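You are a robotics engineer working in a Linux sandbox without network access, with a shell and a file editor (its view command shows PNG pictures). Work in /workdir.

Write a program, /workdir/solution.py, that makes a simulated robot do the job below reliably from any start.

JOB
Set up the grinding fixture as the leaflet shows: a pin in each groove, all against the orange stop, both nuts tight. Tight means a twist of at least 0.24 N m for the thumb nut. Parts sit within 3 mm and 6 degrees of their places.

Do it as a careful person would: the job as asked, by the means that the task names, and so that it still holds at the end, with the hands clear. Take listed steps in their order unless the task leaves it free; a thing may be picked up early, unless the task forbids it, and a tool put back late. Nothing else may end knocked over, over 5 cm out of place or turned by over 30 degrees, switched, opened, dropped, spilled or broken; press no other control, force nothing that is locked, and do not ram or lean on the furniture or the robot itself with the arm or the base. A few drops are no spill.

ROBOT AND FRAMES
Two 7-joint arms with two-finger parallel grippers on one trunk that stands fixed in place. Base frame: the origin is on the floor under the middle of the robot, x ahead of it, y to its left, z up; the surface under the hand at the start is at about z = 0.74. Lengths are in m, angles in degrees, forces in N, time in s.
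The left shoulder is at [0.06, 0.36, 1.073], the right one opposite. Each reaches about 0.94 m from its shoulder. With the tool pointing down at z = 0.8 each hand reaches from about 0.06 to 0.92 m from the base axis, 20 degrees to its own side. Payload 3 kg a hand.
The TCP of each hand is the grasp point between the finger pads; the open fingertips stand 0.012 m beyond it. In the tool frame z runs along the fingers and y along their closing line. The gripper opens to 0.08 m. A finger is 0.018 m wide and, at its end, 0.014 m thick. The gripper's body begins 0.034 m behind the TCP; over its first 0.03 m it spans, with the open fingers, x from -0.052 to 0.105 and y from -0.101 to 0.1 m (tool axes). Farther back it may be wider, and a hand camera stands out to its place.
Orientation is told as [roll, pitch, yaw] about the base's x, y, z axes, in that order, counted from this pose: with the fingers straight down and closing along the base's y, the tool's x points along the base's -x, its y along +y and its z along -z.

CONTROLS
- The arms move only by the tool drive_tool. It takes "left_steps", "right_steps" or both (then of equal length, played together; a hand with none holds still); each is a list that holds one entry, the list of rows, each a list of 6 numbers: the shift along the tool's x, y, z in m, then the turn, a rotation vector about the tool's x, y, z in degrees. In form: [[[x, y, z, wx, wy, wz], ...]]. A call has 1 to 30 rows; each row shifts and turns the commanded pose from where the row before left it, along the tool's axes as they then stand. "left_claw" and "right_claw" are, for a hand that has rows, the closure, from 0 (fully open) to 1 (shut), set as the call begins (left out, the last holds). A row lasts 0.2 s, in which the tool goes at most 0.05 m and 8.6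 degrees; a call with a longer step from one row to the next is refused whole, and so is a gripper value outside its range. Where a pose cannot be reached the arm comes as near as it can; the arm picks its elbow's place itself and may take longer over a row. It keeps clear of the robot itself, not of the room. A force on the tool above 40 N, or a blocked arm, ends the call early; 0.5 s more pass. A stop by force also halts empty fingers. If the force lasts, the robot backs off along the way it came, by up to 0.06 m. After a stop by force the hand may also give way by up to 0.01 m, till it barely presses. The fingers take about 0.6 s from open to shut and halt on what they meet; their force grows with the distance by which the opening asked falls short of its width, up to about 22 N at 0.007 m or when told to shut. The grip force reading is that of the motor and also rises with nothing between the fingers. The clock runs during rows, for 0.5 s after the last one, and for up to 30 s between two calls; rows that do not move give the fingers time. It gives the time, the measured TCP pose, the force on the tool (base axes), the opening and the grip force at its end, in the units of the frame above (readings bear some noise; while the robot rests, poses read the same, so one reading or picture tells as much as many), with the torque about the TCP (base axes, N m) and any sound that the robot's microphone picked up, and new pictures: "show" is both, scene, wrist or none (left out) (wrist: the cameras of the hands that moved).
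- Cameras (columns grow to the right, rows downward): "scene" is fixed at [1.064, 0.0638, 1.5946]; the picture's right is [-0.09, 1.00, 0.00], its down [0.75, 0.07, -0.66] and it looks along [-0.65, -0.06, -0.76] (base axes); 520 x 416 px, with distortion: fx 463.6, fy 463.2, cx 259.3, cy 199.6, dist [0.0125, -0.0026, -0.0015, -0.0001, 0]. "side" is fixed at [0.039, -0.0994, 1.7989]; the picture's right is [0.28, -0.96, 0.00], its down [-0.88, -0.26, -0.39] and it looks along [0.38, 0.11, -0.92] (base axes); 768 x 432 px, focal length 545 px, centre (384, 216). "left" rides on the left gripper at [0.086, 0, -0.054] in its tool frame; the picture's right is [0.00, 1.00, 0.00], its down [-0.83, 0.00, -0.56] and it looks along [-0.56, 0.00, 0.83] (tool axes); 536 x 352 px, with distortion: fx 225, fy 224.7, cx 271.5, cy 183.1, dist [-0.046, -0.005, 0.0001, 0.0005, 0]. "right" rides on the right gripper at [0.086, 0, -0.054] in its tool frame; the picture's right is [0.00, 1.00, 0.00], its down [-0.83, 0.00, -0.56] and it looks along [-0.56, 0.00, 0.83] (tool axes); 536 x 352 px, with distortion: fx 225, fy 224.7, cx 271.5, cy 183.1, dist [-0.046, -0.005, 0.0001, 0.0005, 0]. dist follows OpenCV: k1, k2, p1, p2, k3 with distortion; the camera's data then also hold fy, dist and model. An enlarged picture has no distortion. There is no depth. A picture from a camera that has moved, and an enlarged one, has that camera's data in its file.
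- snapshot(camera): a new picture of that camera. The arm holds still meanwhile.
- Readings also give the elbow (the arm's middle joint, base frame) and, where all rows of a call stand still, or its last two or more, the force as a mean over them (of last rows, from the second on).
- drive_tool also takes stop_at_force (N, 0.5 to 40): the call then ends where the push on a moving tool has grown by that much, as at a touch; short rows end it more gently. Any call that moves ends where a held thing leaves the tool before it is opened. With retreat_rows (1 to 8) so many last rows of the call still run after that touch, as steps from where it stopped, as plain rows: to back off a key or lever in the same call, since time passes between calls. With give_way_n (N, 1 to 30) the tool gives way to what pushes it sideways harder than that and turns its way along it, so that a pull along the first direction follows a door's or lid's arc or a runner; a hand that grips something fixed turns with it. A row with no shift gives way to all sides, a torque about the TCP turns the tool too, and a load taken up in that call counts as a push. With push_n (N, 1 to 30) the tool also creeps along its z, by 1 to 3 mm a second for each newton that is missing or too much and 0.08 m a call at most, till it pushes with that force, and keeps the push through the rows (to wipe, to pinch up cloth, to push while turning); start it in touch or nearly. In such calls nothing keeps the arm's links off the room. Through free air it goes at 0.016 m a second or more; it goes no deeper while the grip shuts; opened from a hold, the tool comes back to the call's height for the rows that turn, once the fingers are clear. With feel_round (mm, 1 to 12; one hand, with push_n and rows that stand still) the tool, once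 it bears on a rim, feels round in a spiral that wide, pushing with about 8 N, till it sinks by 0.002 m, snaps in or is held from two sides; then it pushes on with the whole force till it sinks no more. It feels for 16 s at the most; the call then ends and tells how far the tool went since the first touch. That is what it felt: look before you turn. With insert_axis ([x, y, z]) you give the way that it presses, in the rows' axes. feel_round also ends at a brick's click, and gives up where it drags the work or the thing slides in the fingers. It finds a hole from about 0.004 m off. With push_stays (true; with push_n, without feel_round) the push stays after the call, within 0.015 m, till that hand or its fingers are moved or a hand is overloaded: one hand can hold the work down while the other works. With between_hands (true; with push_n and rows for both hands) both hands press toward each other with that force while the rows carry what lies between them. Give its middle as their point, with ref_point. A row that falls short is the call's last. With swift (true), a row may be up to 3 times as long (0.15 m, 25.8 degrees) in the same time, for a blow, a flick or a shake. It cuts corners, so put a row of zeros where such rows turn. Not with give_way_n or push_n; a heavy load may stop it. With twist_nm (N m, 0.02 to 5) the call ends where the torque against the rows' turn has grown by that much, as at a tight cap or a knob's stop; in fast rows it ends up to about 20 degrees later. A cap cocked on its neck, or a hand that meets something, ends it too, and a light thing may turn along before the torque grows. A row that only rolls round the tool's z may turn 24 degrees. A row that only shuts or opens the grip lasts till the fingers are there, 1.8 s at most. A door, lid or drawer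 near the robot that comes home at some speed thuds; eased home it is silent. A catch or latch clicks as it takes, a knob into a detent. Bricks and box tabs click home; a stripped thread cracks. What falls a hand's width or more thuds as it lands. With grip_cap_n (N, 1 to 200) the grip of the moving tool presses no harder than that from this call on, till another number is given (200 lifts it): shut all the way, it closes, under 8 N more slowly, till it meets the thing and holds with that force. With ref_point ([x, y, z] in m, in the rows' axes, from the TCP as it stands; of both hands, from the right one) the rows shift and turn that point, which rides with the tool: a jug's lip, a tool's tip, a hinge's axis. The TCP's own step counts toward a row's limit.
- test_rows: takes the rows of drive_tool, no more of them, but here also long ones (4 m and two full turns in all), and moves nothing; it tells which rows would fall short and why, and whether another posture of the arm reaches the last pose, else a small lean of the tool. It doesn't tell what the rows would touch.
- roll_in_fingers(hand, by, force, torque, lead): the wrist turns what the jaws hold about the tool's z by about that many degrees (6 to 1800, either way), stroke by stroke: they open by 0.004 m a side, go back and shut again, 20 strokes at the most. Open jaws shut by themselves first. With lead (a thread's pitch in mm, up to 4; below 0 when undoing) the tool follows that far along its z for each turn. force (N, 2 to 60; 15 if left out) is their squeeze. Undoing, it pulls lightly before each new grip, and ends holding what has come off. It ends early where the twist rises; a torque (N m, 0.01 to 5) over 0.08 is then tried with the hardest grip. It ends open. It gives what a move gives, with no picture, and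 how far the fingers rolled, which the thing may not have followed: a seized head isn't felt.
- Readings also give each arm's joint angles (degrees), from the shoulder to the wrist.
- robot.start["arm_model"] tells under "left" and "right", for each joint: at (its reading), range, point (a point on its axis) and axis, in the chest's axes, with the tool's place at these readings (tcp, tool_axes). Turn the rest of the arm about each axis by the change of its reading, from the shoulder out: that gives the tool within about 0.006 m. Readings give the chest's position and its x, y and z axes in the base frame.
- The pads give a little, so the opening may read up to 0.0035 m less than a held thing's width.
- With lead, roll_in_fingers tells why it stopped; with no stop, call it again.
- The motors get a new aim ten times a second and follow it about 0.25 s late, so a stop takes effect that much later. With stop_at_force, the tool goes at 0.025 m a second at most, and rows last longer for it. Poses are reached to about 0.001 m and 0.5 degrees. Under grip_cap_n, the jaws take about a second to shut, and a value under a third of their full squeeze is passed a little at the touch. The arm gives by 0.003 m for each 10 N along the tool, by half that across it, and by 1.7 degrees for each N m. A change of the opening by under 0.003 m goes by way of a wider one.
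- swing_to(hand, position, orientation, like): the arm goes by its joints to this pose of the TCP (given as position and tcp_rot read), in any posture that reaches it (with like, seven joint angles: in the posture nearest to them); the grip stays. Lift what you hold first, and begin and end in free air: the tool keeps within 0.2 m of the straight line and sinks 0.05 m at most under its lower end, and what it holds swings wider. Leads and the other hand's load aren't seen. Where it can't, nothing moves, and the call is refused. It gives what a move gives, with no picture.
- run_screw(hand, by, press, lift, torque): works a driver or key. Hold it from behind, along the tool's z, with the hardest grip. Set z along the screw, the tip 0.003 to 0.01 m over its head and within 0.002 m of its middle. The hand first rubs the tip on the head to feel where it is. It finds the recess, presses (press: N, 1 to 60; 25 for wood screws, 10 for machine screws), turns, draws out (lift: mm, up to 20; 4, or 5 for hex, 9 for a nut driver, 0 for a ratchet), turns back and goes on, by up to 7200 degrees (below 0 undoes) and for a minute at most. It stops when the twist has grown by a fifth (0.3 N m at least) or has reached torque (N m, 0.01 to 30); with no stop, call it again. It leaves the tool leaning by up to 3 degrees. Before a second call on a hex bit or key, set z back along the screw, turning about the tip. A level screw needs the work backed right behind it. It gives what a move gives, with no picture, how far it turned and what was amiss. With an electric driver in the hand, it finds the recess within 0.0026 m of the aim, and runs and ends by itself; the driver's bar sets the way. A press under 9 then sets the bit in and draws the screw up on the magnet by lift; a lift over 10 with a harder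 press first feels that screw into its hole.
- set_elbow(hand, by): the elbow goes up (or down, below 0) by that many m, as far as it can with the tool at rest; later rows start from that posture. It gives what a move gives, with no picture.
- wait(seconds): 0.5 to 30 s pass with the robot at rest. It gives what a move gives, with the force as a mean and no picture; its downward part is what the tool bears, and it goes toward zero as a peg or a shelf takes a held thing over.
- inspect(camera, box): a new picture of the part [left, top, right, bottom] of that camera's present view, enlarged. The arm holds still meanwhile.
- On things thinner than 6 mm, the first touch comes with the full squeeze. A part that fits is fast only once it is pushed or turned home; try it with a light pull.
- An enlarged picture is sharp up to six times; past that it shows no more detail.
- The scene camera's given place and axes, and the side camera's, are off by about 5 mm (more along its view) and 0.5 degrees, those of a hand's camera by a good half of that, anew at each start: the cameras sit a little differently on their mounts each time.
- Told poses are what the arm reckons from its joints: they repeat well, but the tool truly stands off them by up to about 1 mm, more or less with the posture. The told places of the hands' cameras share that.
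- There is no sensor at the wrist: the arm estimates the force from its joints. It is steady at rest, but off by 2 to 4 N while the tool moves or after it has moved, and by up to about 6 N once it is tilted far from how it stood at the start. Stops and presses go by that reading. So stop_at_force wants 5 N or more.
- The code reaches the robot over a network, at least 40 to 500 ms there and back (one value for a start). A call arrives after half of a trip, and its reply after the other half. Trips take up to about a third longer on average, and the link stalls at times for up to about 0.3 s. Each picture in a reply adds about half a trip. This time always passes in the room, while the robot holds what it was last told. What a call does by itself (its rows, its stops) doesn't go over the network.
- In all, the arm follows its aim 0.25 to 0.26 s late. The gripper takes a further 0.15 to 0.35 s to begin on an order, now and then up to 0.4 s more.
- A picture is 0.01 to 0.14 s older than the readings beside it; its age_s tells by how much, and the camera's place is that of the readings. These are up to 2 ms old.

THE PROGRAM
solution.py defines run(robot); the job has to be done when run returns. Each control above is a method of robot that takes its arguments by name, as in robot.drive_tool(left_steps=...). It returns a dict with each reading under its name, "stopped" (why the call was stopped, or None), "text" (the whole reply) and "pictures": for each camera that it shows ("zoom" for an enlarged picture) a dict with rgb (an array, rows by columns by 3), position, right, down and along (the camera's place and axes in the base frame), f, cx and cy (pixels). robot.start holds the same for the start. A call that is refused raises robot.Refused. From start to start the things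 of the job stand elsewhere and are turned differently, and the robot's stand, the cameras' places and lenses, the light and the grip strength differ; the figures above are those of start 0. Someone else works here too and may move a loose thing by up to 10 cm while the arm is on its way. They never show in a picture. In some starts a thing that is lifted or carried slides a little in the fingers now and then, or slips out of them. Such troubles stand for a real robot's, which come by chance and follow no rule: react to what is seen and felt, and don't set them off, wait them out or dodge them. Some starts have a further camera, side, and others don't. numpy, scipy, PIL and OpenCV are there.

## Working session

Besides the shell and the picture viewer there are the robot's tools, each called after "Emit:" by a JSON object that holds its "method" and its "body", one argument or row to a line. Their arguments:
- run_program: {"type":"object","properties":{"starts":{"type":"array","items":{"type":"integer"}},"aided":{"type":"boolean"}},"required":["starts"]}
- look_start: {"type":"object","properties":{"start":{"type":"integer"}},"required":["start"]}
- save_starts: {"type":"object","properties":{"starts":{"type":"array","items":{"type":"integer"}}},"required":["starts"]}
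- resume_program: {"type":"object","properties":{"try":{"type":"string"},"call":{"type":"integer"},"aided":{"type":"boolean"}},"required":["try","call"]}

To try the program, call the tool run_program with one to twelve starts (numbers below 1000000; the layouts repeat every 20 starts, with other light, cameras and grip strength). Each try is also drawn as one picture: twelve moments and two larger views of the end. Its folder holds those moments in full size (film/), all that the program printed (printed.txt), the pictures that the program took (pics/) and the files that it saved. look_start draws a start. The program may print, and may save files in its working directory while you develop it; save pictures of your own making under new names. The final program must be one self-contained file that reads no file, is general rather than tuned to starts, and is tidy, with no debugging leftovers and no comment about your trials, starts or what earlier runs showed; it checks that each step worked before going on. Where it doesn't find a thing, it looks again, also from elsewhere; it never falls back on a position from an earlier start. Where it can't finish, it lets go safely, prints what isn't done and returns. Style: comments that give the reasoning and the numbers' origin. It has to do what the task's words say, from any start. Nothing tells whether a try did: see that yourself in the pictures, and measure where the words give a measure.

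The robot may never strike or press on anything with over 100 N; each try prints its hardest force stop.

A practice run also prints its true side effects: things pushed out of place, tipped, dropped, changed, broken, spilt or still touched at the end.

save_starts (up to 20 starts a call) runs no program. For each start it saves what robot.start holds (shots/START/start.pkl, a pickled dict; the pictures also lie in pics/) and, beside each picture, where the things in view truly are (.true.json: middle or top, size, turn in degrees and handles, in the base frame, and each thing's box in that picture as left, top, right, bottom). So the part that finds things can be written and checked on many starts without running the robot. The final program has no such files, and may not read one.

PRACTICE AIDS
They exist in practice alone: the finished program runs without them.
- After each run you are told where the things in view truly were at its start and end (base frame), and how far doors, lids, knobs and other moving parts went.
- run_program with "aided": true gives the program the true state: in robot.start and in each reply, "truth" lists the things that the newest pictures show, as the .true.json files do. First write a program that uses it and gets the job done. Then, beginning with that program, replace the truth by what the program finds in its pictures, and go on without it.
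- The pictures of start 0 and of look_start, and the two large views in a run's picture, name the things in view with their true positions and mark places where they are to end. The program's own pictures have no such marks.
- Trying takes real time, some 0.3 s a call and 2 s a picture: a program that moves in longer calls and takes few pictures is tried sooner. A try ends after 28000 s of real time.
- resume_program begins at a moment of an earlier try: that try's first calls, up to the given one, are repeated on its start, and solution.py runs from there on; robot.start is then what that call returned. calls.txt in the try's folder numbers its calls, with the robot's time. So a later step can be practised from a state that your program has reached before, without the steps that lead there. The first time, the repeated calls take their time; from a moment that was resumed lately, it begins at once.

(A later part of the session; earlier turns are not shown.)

View /workdir/view/a.png

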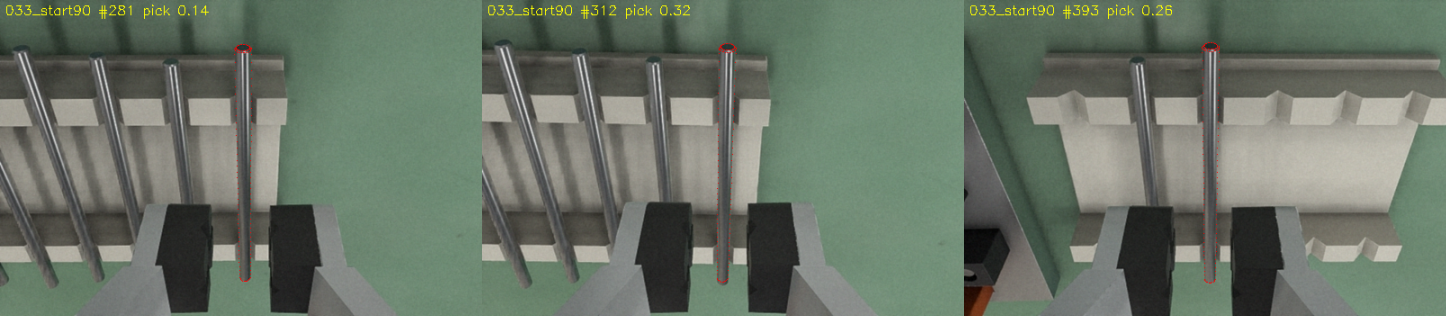

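```bash
cd /workdir && ls && wc -l src/*.py && cat src/a_head.py src/b_shapes.py src/c_edges.py
```

```text
build.py
d1.pkl
data
e1.py
e2.py
e3.py
e4.py
edit.py
exp1.py
exp2.py
g1.py
g2.py
g3.py
geo.py
keep_g_job_v1.py
keep_v1.py
lg
lib0.py
mont.py
off.py
p1.py
p2.py
p3.py
p4.py
p5.py
pics
runs
shots
solution.py
src
src_v2
src_v3a
start0
t1.py
t10.py
t11.py
t12.py
t13.py
t14.py
t15.py
t16.py
t17.py
t18.py
t19.py
t2.py
t20.py
t21.py
t22.py
t23.py
t24.py
t25.py
t26.py
t27.py
t3.py
t30.py
t31.py
t32.py
t33.py
t34.py
t35.py
t36.py
t37.py
t4.py
t40.py
t41.py
t42.py
t43.py
t44.py
t45.py
t46.py
t47.py
t48.py
t49.py
t5.py
t50.py
t51.py
t52.py
t53.py
t54.py
t55.py
t56.py
t57.py
t6.py
t7.py
t8.py
t9.py
view
x_cap.py
x_drop.py
x_e.py
x_keys.py
x_nut.py
x_q.py
x_tip.py
   183 src/a_head.py
   177 src/b_shapes.py
   192 src/c_edges.py
   172 src/d_find.py
   187 src/e_hand.py
   207 src/f_plan.py
   303 src/g_place.py
   224 src/h_seek.py
   627 src/i_job.py
    35 src/z_dev.py
  2307 total
"""Set up the grinding fixture in the order of the leaflet.

Dowels, vee bars, stop, pins, brass bar, collars, thumb nuts.  Only the two hand cameras are used:
they survey the table, are calibrated on the base plate, and measure each part on the table, in the
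fingers and in its place by fitting its edges.  Lengths are in m, angles in degrees unless said.
"""
import itertools

import cv2
import numpy as np
from scipy.ndimage import maximum_filter1d
from scipy.optimize import least_squares
from scipy.spatial import ConvexHull
from scipy.spatial.transform import Rotation

TABLE = 0.740                    # height of the table, from the job's description
UP = np.array([0.0, 0.0, 1.0])


class Trouble(Exception):
    """A step did not work out; the message says how."""


# ---------------------------------------------------------------------------------------------
# Poses (4 x 4 matrices) and boxes
# ---------------------------------------------------------------------------------------------

def shift(x=0.0, y=0.0, z=0.0):
    pose = np.eye(4)
    pose[:3, 3] = x, y, z
    return pose


def turn(x=0.0, y=0.0, z=0.0):
    """Turn by a rotation vector in degrees."""
    pose = np.eye(4)
    pose[:3, :3] = Rotation.from_rotvec([x, y, z], degrees=True).as_matrix()
    return pose


def flat(x, y, z, yaw=0.0):
    """Pose of something that stands level."""
    return shift(x, y, z) @ turn(z=yaw)


def raised(pose, by):
    return shift(z=by) @ pose


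def inverse(pose):
    return np.linalg.inv(pose)


def apply(pose, points):
    return np.asarray(points, float) @ pose[:3, :3].T + pose[:3, 3]


def rotation_vector(pose):
    return Rotation.from_matrix(pose[:3, :3]).as_rotvec(degrees=True)


def heading(pose):
    """Direction of the pose's x axis, seen from above."""
    return np.degrees(np.arctan2(pose[1, 0], pose[0, 0]))


def wrap(angle, period=360.0):
    return (angle + period / 2) % period - period / 2


def unit(vectors):
    return vectors / (np.linalg.norm(vectors, axis=-1, keepdims=True) + 1e-12)


DOWNWARD = np.diag([-1.0, 1.0, -1.0, 1.0])       # the tool's axes at roll = pitch = yaw = 0


def tool_pose(position, yaw, lean=0.0):
    """The tool, turned about the vertical and leaning about its closing line."""
    return flat(*position, yaw) @ turn(y=lean) @ DOWNWARD


def box(x, y, z):
    """A box from its three spans, as (pose of the middle, half sizes)."""
    spans = np.array([x, y, z], float)
    return shift(*spans.mean(1)), abs(spans[:, 1] - spans[:, 0]) / 2


def moved(pose, boxes):
    return [(pose @ middle, half) for middle, half in boxes]


def corners(boxes):
    signs = np.array(list(itertools.product((-1, 1), repeat=3)))
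    return np.vstack([apply(middle, signs * half) for middle, half in boxes])


def clearance(first, second):
    """Least gap between two sets of boxes, by their separating axes (never over-estimated)."""
    if not first or not second:
        return 1.0
    (pose_a, half_a), (pose_b, half_b) = (map(np.array, zip(*boxes)) for boxes in (first, second))
    apart = pose_b[None, :, :3, 3] - pose_a[:, None, :3, 3]
    rough = np.linalg.norm(apart, axis=2) - np.add.outer(*(np.linalg.norm(h, axis=1) for h in (half_a, half_b)))
    i, j = np.nonzero(rough < 0.05)                # only near pairs are worth the exact test
    if len(i) == 0:
        return 0.05
    a, b = pose_a[i, :3, :3].transpose(0, 2, 1), pose_b[j, :3, :3].transpose(0, 2, 1)
    axes = unit(np.concatenate([a, b, np.cross(a[:, :, None], b[:, None]).reshape(-1, 9, 3)], 1))
    gaps = abs(axes @ apart[i, j][..., None]) - abs(axes @ a.transpose(0, 2, 1)) @ half_a[i][..., None] \
        - abs(axes @ b.transpose(0, 2, 1)) @ half_b[j][..., None]
    gaps[np.linalg.norm(axes, axis=2) < 0.5] = -1.0      # parallel edges give no axis
    return min(0.05, gaps.max(1).min())


def entering(starts, ends, middle, half):
    """At what share of its way each line enters the box; infinite if it does not."""
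    into = inverse(middle)
    starts = apply(into, starts)
    way = apply(into, ends) - starts + 1e-12
    low, high = (-half - starts) / way, (half - starts) / way
    enter, leave = np.minimum(low, high).max(-1), np.maximum(low, high).min(-1)
    return np.where((enter < leave) & (leave > 0), enter, np.inf)


def hidden(eye, points, boxes):
    """Which of the points have one of the boxes between them and the eye."""
    return np.any([entering(eye, points, *each) < 1 for each in boxes], 0)


def surface(boxes, spacing=0.011):
    """Points all over the faces of the boxes."""
    points = []
    for middle, half in boxes:
        grid = np.array(list(itertools.product(*(np.linspace(-1, 1, int(2 * h / spacing) + 2) for h in half))))
        points.append(apply(middle, grid[abs(grid).max(1) == 1] * half))
    return np.vstack(points)


class Relief:
    """The heights of the things on the table, each widened by a margin, on a 4 mm grid."""
    CELL, CORNER, SIZE = 0.004, np.array([-0.1, -0.9]), (360, 450)

    def __init__(self, boxes, margin):
        self.heights = np.full(self.SIZE, TABLE)
        for middle, half in boxes:
            half = half + margin * (1 - abs(middle[2, :3]))
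            cells = self.cells(corners([(middle, half)]))
            i, j = np.mgrid[cells[0].min():cells[0].max() + 1, cells[1].min():cells[1].max() + 1]
            floor = np.dstack([np.dstack([i, j]) * self.CELL + self.CORNER, np.full(i.shape, TABLE)])
            self.heights[i, j] = np.maximum(self.heights[i, j], TABLE + 1 - entering(floor + UP, floor, middle, half))

    def cells(self, points):
        cells = np.clip(np.rint((points[..., :2] - self.CORNER) / self.CELL).astype(int), 0, np.array(self.SIZE) - 1)
        return cells[..., 0], cells[..., 1]

    def under(self, points):
        return self.heights[self.cells(points)]

    def lift(self, points):
        """By how much a set of points has to rise to lie on top of all things."""
        return (self.under(points) - points[..., 2]).max(-1)


def finger_boxes(opening):
    """The fingers in the tool frame: 14 mm thick at the pads, 26 mm thick farther up."""
    inner = opening / 2
    return [box((-wide, wide), (side * inner, side * (inner + thick)), z)
            for side in (-1, 1)
            for wide, thick, z in ((0.009, 0.0145, (-0.005, 0.012)), (0.010, 0.0205, (-0.013, -0.005)),
                                   (0.0105, 0.026, (-0.034, -0.013)))]


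# The rest of the hand in the tool frame: body, connector, camera, wrist with its lug.
HAND_BODY = [box((-0.021, 0.021), (-0.102, 0.102), (-0.110, -0.034)),
             box((-0.052, -0.020), (-0.017, 0.017), (-0.080, -0.043)),
             box((0.020, 0.108), (-0.015, 0.015), (-0.085, -0.047)),
             box((-0.050, 0.050), (-0.090, 0.090), (-0.160, -0.107)),
             box((-0.060, 0.060), (-0.060, 0.060), (-0.280, -0.160))]


def hand_boxes(tool, opening):
    return moved(tool, finger_boxes(opening) + HAND_BODY)


# ---------------------------------------------------------------------------------------------
# The things of the job.  Their sizes were measured in close-up pictures from several sides.
# A thing's frame lies in the middle of its underside, with x along its length and z up.
# An edge is a row of samples: point, direction, and the normals of the two faces that meet there.
# ---------------------------------------------------------------------------------------------

def straight(start, end, face, other_face=None, spacing=0.002):
    start, end = np.array(start, float), np.array(end, float)
    count = max(3, int(np.linalg.norm(end - start) / spacing))
    points = start + np.outer((np.arange(count) + 0.5) / count, end - start)
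    rest = np.r_[unit(end - start), face, face if other_face is None else other_face]
    return np.c_[points, np.tile(rest, (count, 1))]


def ring(z, radius, slopes=(0, 0), centre=(0, 0), count=36):
    """A level circle between two faces whose normals lean outward from the vertical by the slopes."""
    angle = np.arange(count) * 2 * np.pi / count
    out = np.c_[np.cos(angle), np.sin(angle), np.zeros(count)]
    faces = [np.cos(slope) * UP + np.sin(slope) * out for slope in np.radians(slopes)]
    return np.c_[[*centre, z] + radius * out, np.cross(UP, out), faces[0], faces[1]]


def carried(pose, edges):
    return np.c_[apply(pose, edges[:, :3]), (edges[:, 3:].reshape(-1, 3) @ pose[:3, :3].T).reshape(-1, 9)]


def outline(x, y, z, face=UP, wall=False, spacing=0.002):
    """A level rectangle; with wall, the sides of a block are its second faces."""
    ends = [(x[0], y[0]), (x[1], y[0]), (x[1], y[1]), (x[0], y[1])]
    sides = [(0, -1, 0), (1, 0, 0), (0, 1, 0), (-1, 0, 0)]
    return np.vstack([straight((*ends[k], z), (*ends[(k + 1) % 4], z), face, sides[k] if wall else None, spacing)
                      for k in range(4)])


def uprights(length, width, z):
    return np.vstack([straight((a * length / 2, b * width / 2, z[0]), (a * length / 2, b * width / 2, z[1]),
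                               (a, 0, 0), (0, b, 0), 0.001) for a in (-1, 1) for b in (-1, 1)])


def block(length, width, height):
    x, y = (-length / 2, length / 2), (-width / 2, width / 2)
    return np.vstack([outline(x, y, height, UP, True), outline(x, y, 0, -UP, True),
                      uprights(length, width, (0, height))])


class Shape:
    """Sharp edges, round walls (start, end, radius) and bounding boxes of one kind of thing.

    The edges of the underside only count when the thing has fallen over.
    """

    def __init__(self, name, size, edges, walls=(), boxes=None, underside=()):
        self.name, self.size, self.edges, self.walls = name, np.array(size), np.vstack(edges), walls
        self.underside = underside
        self.round = size[0] == size[1]
        self.boxes = boxes or [box((-size[0] / 2, size[0] / 2), (-size[1] / 2, size[1] / 2), (0, size[2]))]
        self.kind, self.upright = self, np.eye(4)       # the thing the right way up, and its pose in this frame

    def tipped(self, turning, sunk=0.0):
        """The same thing lying on another face, with its frame again in the middle of the underside."""
        size = np.round(abs(turning[:3, :3]) @ self.size, 6)
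        upright = shift(z=size[2] / 2 - sunk) @ turning @ shift(z=-self.size[2] / 2)
        edges = [carried(upright, edges) for edges in (self.edges, *self.underside)]
        other = Shape(self.name, size - sunk * UP, edges, [(*apply(upright, wall[:2]), wall[2]) for wall in self.walls])
        other.kind, other.upright = self, upright
        return other

    def seen_from(self, eye):
        """Points and directions of the edges and contours that face an eye (in the thing's frame)."""
        sight = unit(eye - self.edges[:, :3])
        facing = np.maximum((sight * self.edges[:, 6:9]).sum(1), (sight * self.edges[:, 9:]).sum(1))
        rows = [self.edges[facing > 0.12]]
        for start, end, radius in self.walls:
            start, end = np.array(start, float), np.array(end, float)
            axis = unit(end - start)
            toward = eye - start - axis * ((eye - start) @ axis)
            near = min(radius / (np.linalg.norm(toward) + 1e-9), 1.0)
            for side in (-1, 1):
                out = radius * (near * unit(toward) + side * np.sqrt(1 - near ** 2) * np.cross(axis, unit(toward)))
                rows.append(straight(start + out, end + out, UP, spacing=max(0.0015, np.linalg.norm(end - start) / 40)))
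        rows = np.vstack(rows)
        return rows[:, :3], rows[:, 3:6]


# The plate's frame lies on its top, midway between the studs, with x toward the slot.
PLATE_TOP = TABLE + 0.016
STUD_Y, STUD_TOP = 0.076, 0.070          # dowel holes and the bars' holes have the studs' spacing
VEE_X = 0.038
SLOT_X = 0.083
GROOVES = (np.arange(6) - 2.5) * 0.022
PLATE_X, PLATE_Y = (-0.0848, 0.1018), (-0.100, 0.100)
LABEL_X, LABEL_Y = (-0.082, -0.068), (-0.045, 0.045)

PLATE = Shape("plate", (0.187, 0.200, 0.016),
              [outline(PLATE_X, PLATE_Y, 0), outline((0.0752, 0.0907), (-0.0655, 0.0655), 0)]
              + [ring(0, 0.0053, centre=(a * VEE_X, b * STUD_Y), count=24) for a in (-1, 1) for b in (-1, 1)],
              walls=[((0, b * STUD_Y, 0.004), (0, b * STUD_Y, 0.022), 0.005) for b in (-1, 1)],
              boxes=[box(PLATE_X, PLATE_Y, (-0.016, -0.001))]
              + [box((-0.005, 0.005), (b * STUD_Y - 0.005, b * STUD_Y + 0.005), (0, STUD_TOP)) for b in (-1, 1)])

DOWEL = Shape("dowel", (0.010, 0.010, 0.032),
              [ring(0.032, 0.0038, (0, 45)), ring(0.0308, 0.005, (45, 90)),
               ring(0.0012, 0.005, (90, 135)), ring(0, 0.0038, (135, 180))],
              walls=[((0, 0, 0.002), (0, 0, 0.030), 0.005)])

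COLLAR = Shape("collar", (0.022, 0.022, 0.016),
               [ring(0.016, 0.0102, (0, 45)), ring(0.0152, 0.011, (45, 90)), ring(0.016, 0.0062),
                ring(0.015, 0.0052, (-45, -45)), ring(0.0008, 0.011, (90, 135)), ring(0, 0.0102, (135, 180)),
                ring(0, 0.0062, (180, 180))],
               walls=[((0, 0, 0.001), (0, 0, 0.015), 0.011)])

# The knurled head is 12 mm high and stands on a boss; its radius here is the knurls' mean.
NUT = Shape("thumb nut", (0.034, 0.034, 0.020),
            [ring(0.020, 0.0166, (0, 90), count=60), ring(0.020, 0.0052), ring(0.008, 0.0166, (90, 180), count=48)],
            underside=[ring(0, 0.0088, (90, 180)), ring(0, 0.0052, (180, 180))])


# The vee bar's grooves are 11 mm wide and 5.4 mm deep; they cut the top edges of its block.
VEE_BLOCK = block(0.176, 0.020, 0.022)
VEE_FLANKS = [straight((x + a * 0.0055, b * 0.010, 0.022), (x, b * 0.010, 0.0166), unit(np.array([-a, 0, 1.0])),
                       spacing=0.0015) for b in (-1, 1) for x in GROOVES for a in (-1, 1)]
VEE_RIMS = [straight((x + a * 0.0055, -0.010, 0.022), (x + a * 0.0055, 0.010, 0.022), UP, spacing=0.004)
            for x in GROOVES for a in (-1, 1)]
VEE = Shape("vee bar", (0.176, 0.020, 0.022),
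            [VEE_BLOCK[(VEE_BLOCK[:, 2] < 0.0219) | (abs(VEE_BLOCK[:, :1] - GROOVES).min(1) >= 0.0055)]]
            + VEE_FLANKS + VEE_RIMS + [ring(0.022, 0.0054, centre=(a * STUD_Y, 0)) for a in (-1, 1)],
            underside=[ring(0, 0.0058, (180, 180), (a * STUD_Y, 0)) for a in (-1, 1)])
BRASS = Shape("brass bar", (0.180, 0.022, 0.016),
              [block(0.1798, 0.0218, 0.016)] + [ring(0.016, 0.0055, centre=(a * STUD_Y, 0)) for a in (-1, 1)])
# The stop's edges are rounded, so they show 0.25 mm inside the block.
STOP = Shape("stop", (0.130, 0.014, 0.042),
             [outline((-0.06475, 0.06475), (-0.00675, 0.00675), 0.04175, UP, True),
              uprights(0.1295, 0.0135, (0.006, 0.041))],
             underside=[outline((-0.06475, 0.06475), (-0.00675, 0.00675), 0.00025, -UP, True)])

PIN_RADIUS, PIN_LENGTH = 0.003175, 0.150
PIN = Shape("pin", (PIN_LENGTH, 2 * PIN_RADIUS, 2 * PIN_RADIUS),
            [carried(shift(a * PIN_LENGTH / 2, 0, PIN_RADIUS) @ turn(y=90 * a), edge) for a in (-1, 1)
             for edge in (ring(0, 0.00255, (0, 45), count=30), ring(-0.0006, PIN_RADIUS, (45, 90), count=30))],
            walls=[((-0.074, 0, PIN_RADIUS), (0.074, 0, PIN_RADIUS), PIN_RADIUS)])

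# How a part may lie after a fall.  Only the vee bar and the nut differ upside down.
# A nut also rests aslant on the rims of boss and head, 6 mm lower than on the corner of its box.
SLANT = 48
NUT_ASLANT = NUT.tipped(turn(y=SLANT), sunk=0.006)
LIES = {DOWEL: [DOWEL, DOWEL.tipped(turn(y=90))],
        COLLAR: [COLLAR, COLLAR.tipped(turn(y=90))],
        NUT: [NUT, NUT.tipped(turn(y=90)), NUT.tipped(turn(x=180)), NUT_ASLANT],
        VEE: [VEE, VEE.tipped(turn(x=90)), VEE.tipped(turn(x=180)), VEE.tipped(turn(y=90))],
        BRASS: [BRASS, BRASS.tipped(turn(x=90)), BRASS.tipped(turn(y=90))],
        STOP: [STOP, STOP.tipped(turn(x=90)), STOP.tipped(turn(y=90))],
        PIN: [PIN]}
# A vee bar has much the same outline however it lies.  Upright it shows the rims of its grooves, and on
# its side their notches.
MARKS = {VEE: Shape("grooves", VEE.size, VEE_RIMS),
         LIES[VEE][1]: Shape("notches", LIES[VEE][1].size,
                             [np.c_[carried(LIES[VEE][1].upright, edge)[:, :6], np.tile(UP, (len(edge), 2))]
                              for edge in VEE_FLANKS[12:]])}

HOLDER = Shape("dowel holder", (0.164, 0.040, 0.016),
               [block(0.164, 0.040, 0.016)] + [ring(0.016, 0.0053, centre=(x, 0)) for x in (-0.06, -0.02, 0.02, 0.06)])

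# The rack's frame has x along the pins, which lie 28 mm apart in two combs.
RACK_PLACES = (np.arange(6) - 2.5) * 0.028
RACK_BED = 0.0238                        # height of a pin's underside in the rack
RACK = Shape("pin rack", (0.110, 0.174, 0.028),
             [outline(sorted((a * 0.041, a * 0.055)), (max(y - 0.0085, -0.087), min(y + 0.0085, 0.087)), 0.028)
              for a in (-1, 1) for y in (np.arange(7) - 3) * 0.028],
             boxes=[box((-0.062, 0.062), (-0.087, 0.087), (0, 0.006))]
             + [box((a * 0.041, a * 0.055), (-0.087, 0.087), (0, 0.028)) for a in (-1, 1)])

# The leaflet's frame lies on the middle of its foot; it is 0.42 m wide and leans back by 31 degrees.
LEAFLET = Shape("leaflet", (0.02, 0.42, 0.0), [straight((0, -0.21, 0), (0, 0.21, 0), UP)],
                boxes=moved(turn(y=31), [box((0, 0.03), (-0.212, 0.212), (0, 0.30))])
                + [box((0.06, 0.30), (-0.212, 0.212), (0, 0.09)), box((0.14, 0.25), (-0.212, 0.212), (0, 0.23))])


# ---------------------------------------------------------------------------------------------
# Measuring a thing's pose from its edges
# ---------------------------------------------------------------------------------------------

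def sample(image, pixels):
    pixels = pixels.astype(np.float32)
    return cv2.remap(image, pixels[..., 0], pixels[..., 1], cv2.INTER_LINEAR, borderMode=cv2.BORDER_REPLICATE)


class View:
    """An enlarged (so undistorted) picture of a hand camera, with the hand's state at that time."""

    def __init__(self, picture, hand):
        self.rgb = np.asarray(picture["rgb"], np.float32)
        self.focal, self.centre = picture["f"], np.array([picture["cx"], picture["cy"]])
        self.hand, self.told, self.opening = hand, hand.told, hand.opening
        self.known_slopes, self.classes = {}, None
        # The square root evens out the grain between dark and bright things.
        self.tone = cv2.GaussianBlur(np.sqrt(self.rgb + 4), (0, 0), 0.8)
        self.grain = float(np.median(np.linalg.norm(self.tone[:, 2:] - self.tone[:, :-2], axis=2))) + 0.02

    @property
    def tool(self):
        return self.hand.frame @ self.told

    @property
    def camera(self):
        return self.tool @ self.hand.mount

    def project(self, points):
        local = apply(inverse(self.camera), points)
        return local[..., :2] / np.maximum(local[..., 2:], 1e-3) * self.focal + self.centre

    def inside(self, pixels, margin=3):
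        return ((pixels > margin) & (pixels < np.array(self.rgb.shape[1::-1]) - 1 - margin)).all(-1)

    def edges(self, shape, pose, blockers):
        """The thing's edge points that this view shows: own coordinates, pixels, normals in the picture."""
        eye = self.camera[:3, 3]
        own, directions = shape.seen_from(apply(inverse(pose), eye))
        points = apply(pose, own)
        pixels = self.project(points)
        along = unit(self.project(apply(pose, own + 1e-4 * directions)) - pixels)
        hand = moved(self.tool, finger_boxes(self.opening) + HAND_BODY[:1])
        covers = [(middle, half + 0.0004) for middle, half in hand] + list(blockers)
        shown = self.inside(pixels) & ~hidden(eye, points, covers)
        return own[shown], pixels[shown], np.c_[-along[:, 1], along[:, 0]][shown]

    def contrast(self, pixels, normals, offsets, base=1.0):
        """Colour step across each edge at the given offsets along its normal, in units of the grain."""
        spots = pixels[:, None] + offsets[None, :, None] * normals[:, None]
        across, along = normals[:, None] * base, normals[:, None, ::-1] * [1.5, -1.5]
        step = sum(sample(self.tone, spots + across + k * along) - sample(self.tone, spots - across + k * along)
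                   for k in (-1, 0, 1))
        return np.linalg.norm(step, axis=2) / (3 * self.grain)

    def slopes(self, blur):
        """Squared colour steps at a scale, by doubled direction, so that an edge's sign does not matter."""
        if blur not in self.known_slopes:
            tone = cv2.GaussianBlur(self.tone, (0, 0), blur) * (2.5 * blur / self.grain)
            dy, dx = np.gradient(tone, axis=(0, 1))
            self.known_slopes[blur] = np.dstack([(dx * dx - dy * dy).sum(2), (2 * dx * dy).sum(2)]).astype(np.float32)
        return self.known_slopes[blur]

    def pixel_size(self, point):
        return max(apply(inverse(self.camera), point)[2], 0.03) / self.focal


def edge_scores(view, slopes, pixels, normals):
    """From 0 to 1 for each of the rows of pixels, so that many fair edges count for more than a few glints."""
    nx, ny = normals.T
    square = sample(slopes, pixels) * view.inside(pixels)[..., None]
    contrast = np.sqrt(np.maximum(square[..., 0] * (nx * nx - ny * ny) + square[..., 1] * 2 * nx * ny, 0))
    return contrast / (contrast + 8)


def search_pose(view, shape, pose, reach, blockers=(), pitch=0.001):
    """Of the poses on a grid round this one, the one whose edges lie on the most contrast.

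    reach is the grid's half size (x, y, z in m and three turns in degrees, in the thing's own axes).
    Returns the pose and its score, from 0 to 1.
    """
    own, _, normals = view.edges(shape, pose, blockers)
    if len(own) < 12:
        return pose, 0.0
    some = slice(None, None, 1 + len(own) // 250)
    own, normals = own[some], normals[some]
    strides = [pitch] * 3 + [np.degrees(pitch / np.linalg.norm(own, axis=1).max())] * 3
    spans = [np.arange(-round(size / step), round(size / step) + 1) * step for size, step in zip(reach, strides)]
    shifts = np.array(list(itertools.product(*spans[:3])))
    slopes = view.slopes(max(1, round(0.5 * pitch / view.pixel_size(pose[:3, 3]))))
    best = pose, 0.0
    for angles in itertools.product(*spans[3:]):
        pixels = view.project(apply(pose, apply(turn(*angles), own) + shifts[:, None]))
        scores = edge_scores(view, slopes, pixels, normals).mean(1)
        if scores.max() > best[1]:
            best = pose @ shift(*shifts[scores.argmax()]) @ turn(*angles), float(scores.max())
    return best


def fit_pose(views, shape, pose, spread, blockers=(), windows=(0.9, 0.6, 0.4, 0.3, 0.25, 0.25)):
    """Move the pose till the thing's edges lie on the edges of the pictures.

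    spread is how well the pose is known beforehand (x, y, z in m and three turns in degrees, in the
    thing's own axes); windows tell in mm how far an edge is looked for in each round.  Returns the
    pose and the share of the edge points that have an edge of the picture within 0.3 mm.
    """
    spread = np.maximum(np.r_[spread[:3], np.radians(spread[3:])], 1e-7)
    total, share = np.zeros(6), 0.0
    for window in windows:
        matrix, vector, hits = np.diag(spread ** -2), -total / spread ** 2, []
        for view in views:
            own, pixels, normals = view.edges(shape, pose, blockers)
            if len(own) < 12:
                continue
            size = view.pixel_size(pose[:3, 3])
            offsets = np.linspace(-1, 1, 33) * max(window * 1e-3 / size, 1.2) * 1.5
            contrast = view.contrast(pixels, normals, offsets)
            peaks = (contrast[:, 1:-1] >= contrast[:, :-2]) & (contrast[:, 1:-1] > contrast[:, 2:])
            liking = peaks * contrast[:, 1:-1] * np.exp(-(offsets[1:-1] / offsets[-1] * 1.5) ** 2 / 2)
            best = liking.argmax(1) + 1
            strength = contrast[np.arange(len(own)), best] * (liking.max(1) > 0)
            miss = offsets[best]
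            hits.append((strength > 2.5) & (abs(miss) < max(0.0003 / size, 0.8)))
            slopes = np.stack([((view.project(apply(pose, own + 1e-5 * axis)) - pixels) * normals).sum(1) / 1e-5
                               for axis in np.eye(3)], 1)
            slopes = np.c_[slopes, np.cross(own, slopes)]
            # Neighbouring points share their errors, so each counts as if it were 0.5 mm uncertain.
            weight = (strength > 2.0) * strength / (strength + 5) / (1 + (miss / offsets[-1] * 4) ** 2)
            weight *= (size / 0.0005) ** 2
            matrix = matrix + slopes.T @ (weight[:, None] * slopes)
            vector = vector + slopes.T @ (weight * miss)
        if not hits:
            return pose, 0.0
        step = np.linalg.solve(matrix, vector)
        total += step
        pose = pose @ shift(*step[:3]) @ turn(*np.degrees(step[3:]))
        share = float(np.concatenate(hits).mean())
    return pose, share


def glint(views, pose, blockers):
    """From 0 to 1: how clearly a bright line runs along three quarters of a pin.  Edges and shadows have none."""
    axis = apply(pose, np.outer(np.linspace(-0.07, 0.07, 29), (1, 0, 0)) + PIN_RADIUS * UP)
    rises = []
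    for view in views:
        eye = view.camera[:3, 3]
        across = unit(np.cross(axis - eye, pose[:3, 0]))
        pixels = view.project(axis[:, None] + np.linspace(-0.0038, 0.0038, 21)[:, None] * across[:, None])
        strip = sample(view.tone, pixels).mean(2)
        sides = np.maximum(np.minimum.accumulate(strip, 1), np.minimum.accumulate(strip[:, ::-1], 1)[:, ::-1])
        covered = hidden(eye, axis + PIN_RADIUS * UP, list(blockers) + moved(view.tool, finger_boxes(view.opening)))
        rises += list((strip - sides).max(1)[view.inside(pixels).all(1) & ~covered])
    return min(1.0, np.percentile(rises, 25)) if rises else 0.0


def best_fit(views, shape, starts, spread, blockers):
    """The best of the fits from several starts, and its share.

    A pin's sides show poorly and its glint is easily taken for one.  So a pin is also tried a little to
    either side, and it is the glint that tells whether it is there.
    """
    if shape is PIN:
        starts = starts + [starts[-1] @ shift(y=y) for y in (-0.0008, 0.0008, -0.0016, 0.0016)]
    fits = [fit_pose(views, shape, start, spread, blockers) for start in starts]
    if shape is PIN:
        fits = [(pose, (share + 0.2) * glint(views, pose, blockers)) for pose, share in fits]
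    return max(fits, key=lambda fit: fit[1])


def solve_mount(views, plates, mount, plate):
    """The camera's pose on its hand, and the plate's, that make all views of the plate agree.

    plates holds the plate's pose as measured in each view with the mount as it was believed then.
    """
    marks = corners([box(PLATE_X, PLATE_Y, (0, 0))])[::2]
    seen = [apply(inverse(view.camera) @ pose, marks) for view, pose in zip(views, plates)]

    def poses(v):
        return mount @ shift(*v[:3] * 1e-3) @ turn(*v[3:6]), plate @ shift(*v[6:9] * 1e-3) @ turn(*v[9:])

    def misses(v):
        camera, base = poses(v)
        apart = [apply(view.tool @ camera, points) - apply(base, marks) for view, points in zip(views, seen)]
        # The arm's own error changes by some 0.3 mm between postures, and is 1 mm at most in height.
        return np.r_[np.ravel(apart) / 0.0003, v[:3] / 4, v[3:6] / 0.6, (base[2, 3] - PLATE_TOP) / 0.0005,
                     v[9:11] / 0.1]

    result = least_squares(misses, np.zeros(12), loss="soft_l1")
    return (*poses(result.x), 0.0003 * np.median(abs(result.fun[:12 * len(views)])))
```

```bash
cd /workdir && cat src/d_find.py src/e_hand.py
```

```text
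# ---------------------------------------------------------------------------------------------
# Finding things by their colour and outline, on maps seen from above
# ---------------------------------------------------------------------------------------------

def ramp(value, low, high):
    return np.clip((value - low) / (high - low), 0, 1)


def colour_classes(view):
    """For each pixel, from 0 to 1: bare table, grey, black, orange, yellow.

    Colours are ratios of the channels, taken against the green of the table in the same picture,
    so that neither the light nor the camera's cast matters and shadows stay table.
    """
    if view.classes is None:
        red, green, blue = np.log(cv2.GaussianBlur(view.rgb, (0, 0), 0.7) + 5).transpose(2, 0, 1)
        tints = np.stack([green - (red + blue) / 2, red - blue, (red + green + blue) / 3], -1)
        mat = (tints[..., 0] > 0.12) & (abs(tints[..., 1]) < 0.45)
        table = np.median(tints[mat], 0) if mat.mean() > 0.01 else np.array([0.18, 0.0, 4.7])
        greener, warmer, lighter = (tints - table).transpose(2, 0, 1)
        coloured = ramp(warmer, 0.3, 0.7)
        grey = ramp(-greener / table[0], 0.25, 0.7) * (1 - coloured)
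        yellow = coloured * ramp(greener, -0.12, -0.02)
        view.classes = np.stack([1 - grey - coloured, grey, grey * ramp(-lighter, 0.15, 0.45),
                                 coloured - yellow, yellow], -1).astype(np.float32)
    return view.classes


BARE, GREY, BLACK, ORANGE, YELLOW = range(5)


class Chart:
    """A grid over a part of the table, on which the views are laid together at any height."""

    def __init__(self, views, x, y, cell=0.0015):
        self.views, self.cell = views, cell
        self.xy = np.stack(np.meshgrid(np.arange(*x, cell), np.arange(*y, cell), indexing="ij"), -1)

    def layers(self, height):
        """The colour classes at this height as a mean over the views, and how bare the barest view is.

        A thing's top is the same in all views while its sides differ, so tops stand out in the mean.
        """
        points = np.dstack([self.xy, np.full(self.xy.shape[:2], TABLE + height)])
        total, weights = np.zeros(points.shape[:2] + (5,), np.float32), np.zeros(points.shape[:2], np.float32)
        barest = np.zeros_like(weights)
        for view in self.views:
            local = apply(inverse(view.camera), points)
            pixels = view.project(points)
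            # The fingers begin 13 degrees below the camera's axis.
            shown = view.inside(pixels) & (local[..., 2] > 0.02) & (local[..., 1] < 0.23 * local[..., 2])
            classes = sample(colour_classes(view), pixels)
            weight = (shown * (np.linalg.norm(local, axis=2) / 0.3) ** -8).astype(np.float32)
            total += classes * weight[..., None]
            weights += weight
            barest = np.maximum(barest, classes[..., BARE] * shown)
        return total / (weights[..., None] + 1e-12), barest, weights > 0

    def stencil(self, test, radius, yaw):
        """A filter that averages over the points (x, y of the turned thing) that pass the test."""
        span = np.arange(-int(radius / self.cell) - 1, int(radius / self.cell) + 2) * self.cell
        x, y = np.meshgrid(span, span, indexing="ij")
        cos, sin = np.cos(np.radians(yaw)), np.sin(np.radians(yaw))
        mask = test(x * cos + y * sin, y * cos - x * sin).astype(np.float32)
        return mask / mask.sum()

    def within(self, boxes, margin=0.0):
        """The cells under the boxes."""
        mask = np.zeros(self.xy.shape[:2], np.uint8)
        for middle, half in boxes:
            hull = (corners([(middle, half + margin)])[:, :2] - self.xy[0, 0]) / self.cell
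            cv2.fillConvexPoly(mask, cv2.convexHull(np.rint(hull[:, ::-1]).astype(np.int32)), 1)
        return mask > 0

    def find(self, look, count, known=(), least=0.3):
        """Up to count (score, x, y, yaw) that match a look, best first, clear of the known boxes."""
        classes, barest, _ = self.layers(look.height)
        classes[self.within(known, 0.002), GREY:] = 0
        classes[..., BARE] = (classes[..., BARE] + barest) / 2
        best, yaws = np.zeros(barest.shape), np.zeros(barest.shape)
        for yaw in look.yaws:
            score = np.prod([cv2.filter2D(np.ascontiguousarray(classes[..., kind]), -1,
                                          self.stencil(test, look.radius, yaw), borderType=cv2.BORDER_CONSTANT)
                             for kind, test in look.zones], 0)
            yaws[score > best] = yaw
            best = np.maximum(best, score)
        found = []
        while len(found) < count and best.max() > least:
            cell = np.unravel_index(best.argmax(), best.shape)
            found.append((best[cell], *self.xy[cell], yaws[cell]))
            span = np.array(look.size) / 2 + 0.006
            best[self.within(moved(flat(*self.xy[cell], 0, yaws[cell]), [(np.eye(4), np.r_[span, 0])]))] = 0
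        return found

    def table_and_clutter(self, known):
        """The table's outline, and boxes round whatever else stands on it besides the known boxes.

        Where any view sees bare table through a point, nothing is there; that bounds the heights.
        """
        _, barest, seen = self.layers(0.0)
        blob = np.ones((3, 3), np.uint8)
        bare = cv2.morphologyEx((barest > 0.7).astype(np.uint8), cv2.MORPH_OPEN, blob, iterations=3)
        _, labels, stats, _ = cv2.connectedComponentsWithStats(bare)
        hull = cv2.convexHull(cv2.findNonZero((labels == 1 + stats[1:, cv2.CC_STAT_AREA].argmax()).astype(np.uint8)))
        inner = cv2.erode(cv2.fillConvexPoly(np.zeros_like(bare), hull, 1), blob, iterations=3) > 0
        taken = inner & seen & (barest < 0.5) & ~self.within(known, 0.008)
        count, labels = cv2.connectedComponents(cv2.morphologyEx(taken.astype(np.uint8), cv2.MORPH_OPEN, blob))
        levels = np.arange(0.02, 0.11, 0.02)
        solid = np.cumprod([self.layers(level)[1] < 0.5 for level in levels], 0)
        clutter = []
        for cells in (labels == label for label in range(1, count)):
            height = 0.02 + 0.02 * sum(level[cells].mean() > 0.15 for level in solid)
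            (x, y), (length, width), yaw = cv2.minAreaRect(self.xy[cells].astype(np.float32))
            clutter.append((flat(x, y, TABLE + height / 2, yaw), np.array([length, width, height]) / 2 + 0.002))
        return self.xy[hull[:, 0, 1], hull[:, 0, 0]].astype(np.float32), clutter


def rectangle(x, y):
    return lambda u, v: (u >= x[0]) & (u <= x[1]) & (v >= y[0]) & (v <= y[1])


def frame(x, y, near, far):
    """The band from near to far outside a rectangle."""
    def test(u, v):
        outside = np.maximum(np.maximum(x[0] - u, u - x[1]), np.maximum(y[0] - v, v - y[1]))
        return (outside >= near) & (outside <= far)
    return test


def annulus(near, far):
    return lambda u, v: (np.hypot(u, v) >= near) & (np.hypot(u, v) <= far)


class Look:
    """How a thing looks from above: zones that should each show one colour class at its top's height."""

    def __init__(self, size, height, zones, yaws=(0,)):
        self.size, self.height, self.zones, self.yaws = size, height, zones, yaws
        self.radius = np.hypot(*size) / 2 + 0.025


def oblong_look(length, width, height, colour):
    x, y = (-length / 2, length / 2), (-width / 2, width / 2)
    return Look((length, width), height, [(colour, rectangle(x, y)), (BARE, frame(x, y, 0.003, 0.009))],
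                range(0, 180, 4))


def round_look(shape, bore, rim, colour):
    radius = shape.size[0] / 2
    return Look(shape.size[:2], shape.size[2],
                [(colour, annulus(bore, rim)), (BARE, annulus(radius + 0.003, radius + 0.008))])


LOOKS = {
    PLATE: Look((0.204, 0.200), 0.016, [(GREY, rectangle(PLATE_X, PLATE_Y)), (YELLOW, rectangle(LABEL_X, LABEL_Y)),
                                        (BARE, frame(PLATE_X, PLATE_Y, 0.004, 0.012))], range(0, 360, 4)),
    LEAFLET: Look((0.05, 0.42), 0.0, [(GREY, rectangle((0, 0.012), (-0.21, 0.21))),
                                      (BARE, lambda u, v: frame((0, 1), (-0.21, 0.21), 0.002, 0.012)(u, v) & (u < 0)),
                                      (BARE, lambda u, v: (abs(abs(v) - 0.225) < 0.01) & (abs(u - 0.006) < 0.006))],
                  range(-40, 41, 1)),
    RACK: Look((0.110, 0.174), 0.028, [(GREY, rectangle((-0.055, 0.055), (-0.087, 0.087))),
                                       (BARE, frame((-0.055, 0.055), (-0.087, 0.087), 0.003, 0.012))], range(0, 180, 3)),
    HOLDER: oblong_look(*HOLDER.size, GREY),
    VEE: oblong_look(*VEE.size, BLACK),
    BRASS: oblong_look(*BRASS.size, YELLOW),
    STOP: oblong_look(*STOP.size, ORANGE),
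    NUT: round_look(NUT, 0.006, 0.016, BLACK),
    COLLAR: round_look(COLLAR, 0.006, 0.010, GREY),
    DOWEL: round_look(DOWEL, 0.0, 0.0035, GREY),
}


# ---------------------------------------------------------------------------------------------
# One arm with its gripper and camera
# ---------------------------------------------------------------------------------------------

FULL_OPENING = 0.080
STILL = [0.0] * 6


class Hand:
    def __init__(self, robot, side):
        self.robot, self.side, self.reading = robot, side, robot.start
        self.sign = 1 if side == "left" else -1
        self.shoulder = np.array([0.06, self.sign * 0.36, 1.073])
        self.rest = tool_pose((0.36, self.sign * 0.41, 1.08), 0)      # clear of the other arm and the wall
        self.frame = np.eye(4)           # corrects this arm's reckoning so that both agree on the plate
        self.lens = lens = robot.start["pictures"][side]
        camera = np.eye(4)
        camera[:3] = np.c_[lens["right"], lens["down"], lens["along"], lens["position"]]
        self.mount = inverse(self.pose) @ camera
        self.part, self.held = None, None                # what the fingers hold, and its pose in the tool's frame
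        self.failures = []                               # poses that the tool did not get to

    @property
    def pose(self):
        return self.frame @ self.told

    @property
    def told(self):
        pose = shift(*self.reading[self.side + "_position"])
        pose[:3, :3] = Rotation.from_euler("xyz", self.reading[self.side + "_tcp_rot"], degrees=True).as_matrix()
        return pose @ DOWNWARD

    @property
    def opening(self):
        return self.reading[self.side + "_grip_width"]

    def wrist(self, tool):
        """Distance from shoulder to wrist, the last joint's turn from the middle of its range, the arm's azimuth."""
        back = apply(tool, (0, 0, -0.207)) - self.shoulder       # link lengths from the arm's model
        wrist = back - 0.088 * unit(back - tool[:3, 2] * (back @ tool[:3, 2]))
        yaw = np.degrees(np.arctan2(-tool[0, 1], tool[1, 1]))
        azimuth = np.degrees(np.arctan2(back[1], back[0]))
        return np.linalg.norm(wrist), wrap(yaw - azimuth + self.sign * 45), azimuth

    def overbent(self, tool):
        """Whether the wrist would bend up from the forearm by over 25 degrees; it ends at 35.

        A hand that lies nearly level gets there only by pointing more or less across the arm's plane.
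        """
        distance, _, azimuth = self.wrist(tool)
        outward, sideways, upward = tool[:3, 2] @ turn(z=azimuth)[:3, :3]
        height = apply(tool, (0, 0, -0.207))[2] - self.shoulder[2]
        # The forearm's slope, from the triangle with sides of 0.327 and 0.393 m and its 12 degree crank.
        slope = np.arcsin(np.clip(height / distance, -1, 1)) - np.radians(12) \
            - np.arccos((0.393 ** 2 + distance ** 2 - 0.327 ** 2) / (2 * 0.393 * distance))
        return upward * np.cos(slope) - outward * np.sin(slope) > max(0.42, abs(sideways)) \
            or (upward > -0.7 and not -0.3 < outward < 0.8)

    def yaw(self, tool):
        """The tool's yaw, counted the way round that the last joint can go."""
        _, joint, azimuth = self.wrist(tool)
        return joint + azimuth - self.sign * 45

    def strain(self, tool):
        """0 for an easy pose, more near the arm's limits (0.719 m, 164 degrees), infinite at them.

        Reaching far across counts too, since that is where the other arm rests; so does a pose like one that failed.
        """
        distance, joint, _ = self.wrist(tool)
        across = -self.sign * tool[1, 3]
        if not 0.225 < distance < 0.716 or abs(joint) > 152 or across > 0.22 or (tool[2, 2] > -0.9 and self.overbent(tool)):
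            return np.inf
        failed = sum(abs(tool - pose)[:2, 3].max() < 0.015 and abs(tool - pose)[:3, :3].max() < 0.15 for pose in self.failures)
        return max(0, distance - 0.675) / 0.01 + max(0, distance - 0.705) / 0.001 + max(0, 0.26 - distance) / 0.02 \
            + max(0, abs(joint) - 120) / 20 + max(0, across - 0.12) / 0.05 + 8 * failed

    def within_reach(self, tool):
        """The pose, drawn toward the shoulder as far as it takes to be an easy one."""
        while self.strain(tool) > 2 and tool[0, 3] > 0.3:
            tool = shift(*0.01 * unit(self.shoulder - tool[:3, 3]) * [1, 1, 0]) @ tool
        return tool

    def between(self, start, end, step=0.045, count=None):
        """Poses along the straight line: so many, or else as many as the rows' limits ask for."""
        yaws = self.yaw(start), self.yaw(end)
        tilts = [turn(z=-yaw) @ pose for yaw, pose in zip(yaws, (start, end))]
        tilting = rotation_vector(inverse(tilts[0]) @ tilts[1])
        way = end[:3, 3] - start[:3, 3]
        angle = abs(yaws[1] - yaws[0]) + np.linalg.norm(tilting)
        count = count or int(max(np.linalg.norm(way) / step, angle / 8)) + 1
        poses = []
        for part in np.arange(1, count + 1) / count:
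            poses.append(turn(z=yaws[0] + part * (yaws[1] - yaws[0])) @ tilts[0] @ turn(*part * tilting))
            poses[-1][:3, 3] = start[:3, 3] + part * way
        return poses

    def call(self, rows, opening=None, **options):
        """Play rows; returns why the call was stopped, or None."""
        if opening is not None:
            options[self.side + "_claw"] = float(np.clip(1 - opening / FULL_OPENING, 0, 1))
        for first in range(0, len(rows), 30):
            self.reading = self.robot.drive_tool(**{self.side + "_steps": [rows[first:first + 30]]}, **options)
            trace(self, options)  # DEV
            stopped = self.reading["stopped"]
            if self.part and (stopped or not self.holds(self.part.shape)):
                self.check_load(stopped or "")
            if stopped:
                return stopped
        return None

    def check_load(self, stopped):
        """Once the fingers have had time to shut, they tell whether the load is still there."""
        if "left the tool" in stopped or not self.holds(self.part.shape):
            self.reading = self.robot.wait(seconds=1.5)
            if self.opening < 0.002:
                part, self.part = self.part, None
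                part.lose(self.pose @ self.held)
                raise Trouble("the %s slipped out of the fingers" % part.shape.name)

    def holds(self, shape):
        """The pads give, so the opening reads up to 3.5 mm less than the width."""
        return -0.0042 < self.opening - shape.size[1] < 0.002

    def move(self, *goals, step=0.045, **options):
        """Go through the poses in straight lines; returns why that was stopped, or None.

        The rows start from the measured pose, so each move also takes up what the last one missed.
        The arm moves in whole steps of 1 mm and 0.5 degrees: asking for less would make it hunt.
        """
        rows, last = [], self.pose
        turning = rotation_vector(goals[-1] @ inverse(last))
        end = goals[-1].copy() if np.linalg.norm(turning) > 3 else turn(*np.round(turning * 2) / 2) @ last
        end[:3, 3] = last[:3, 3] + np.round(goals[-1][:3, 3] - last[:3, 3], 3)
        for goal in (*goals[:-1], end):
            for pose in self.between(last, goal, step):
                change = inverse(last) @ pose
                rows.append([*change[:3, 3].tolist(), *rotation_vector(change).tolist()])
                last = pose
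        return self.call(rows + [STILL] * 2, **options)

    def miss(self, goal):
        return np.linalg.norm(self.pose[:3, 3] - goal[:3, 3])

    @property
    def askew(self):
        """The third joint's turn, which takes the elbow out of the arm's upright plane."""
        return abs(self.reading[self.side + "_joint angles"][2])

    def raise_elbow(self):
        """From move to move the elbow drifts sideways, and there is a wall beside the table."""
        if self.askew > 20:
            self.reading = self.robot.set_elbow(hand=self.side, by=0.2)
            trace(self, 'ELBOW')  # DEV

    def swing_to_rest(self):
        """Go to rest by the joints, into the plain posture in which all links lie in one upright plane."""
        azimuth = self.wrist(self.rest)[2]
        self.reading = self.robot.swing_to(hand=self.side, position=self.rest[:3, 3].tolist(), orientation=[0, 0, 0],
                                           like=[azimuth, -25, 0, 145, 0, 60, azimuth])
        trace(self, 'SWING')  # DEV

    def set_fingers(self, opening):
        self.call([STILL], opening)

    def look(self, points=None):
        """An enlarged picture of the points, or else of all that the camera sees above the fingers."""
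        height, width = self.lens["rgb"].shape[:2]
        if points is None:
            return [self.picture([left, 0, left + 2 * width // 3, 2 * height // 3]) for left in (0, width // 3)]
        local = apply(inverse(self.pose @ self.mount), points)
        slopes = np.clip(local[:, :2] / np.maximum(local[:, 2:], 0.01), -1.5, 1.5)
        k1, k2 = self.lens.get("dist", (0, 0))[:2]
        square = (slopes ** 2).sum(1, keepdims=True)
        pixels = slopes * (1 + k1 * square + k2 * square ** 2) * self.lens["f"] + [self.lens["cx"], self.lens["cy"]]
        size = np.array([width, height])
        low, high = np.clip(pixels.min(0), 0, size), np.clip(pixels.max(0), 0, size)
        half = np.maximum(high - low, size / 6) / 2            # six times is as sharp as it gets
        middle = np.clip((low + high) / 2, half, size - half)
        return self.picture(np.rint(np.r_[middle - half, middle + half]).astype(int).tolist())

    def picture(self, part):
        return View(self.robot.inspect(camera=self.side, box=part)["pictures"]["zoom"], self)

    def look_at(self, shape, pose, margin=0.008):
        return self.look(corners([(middle, half + margin) for middle, half in moved(pose, shape.boxes)]))
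```

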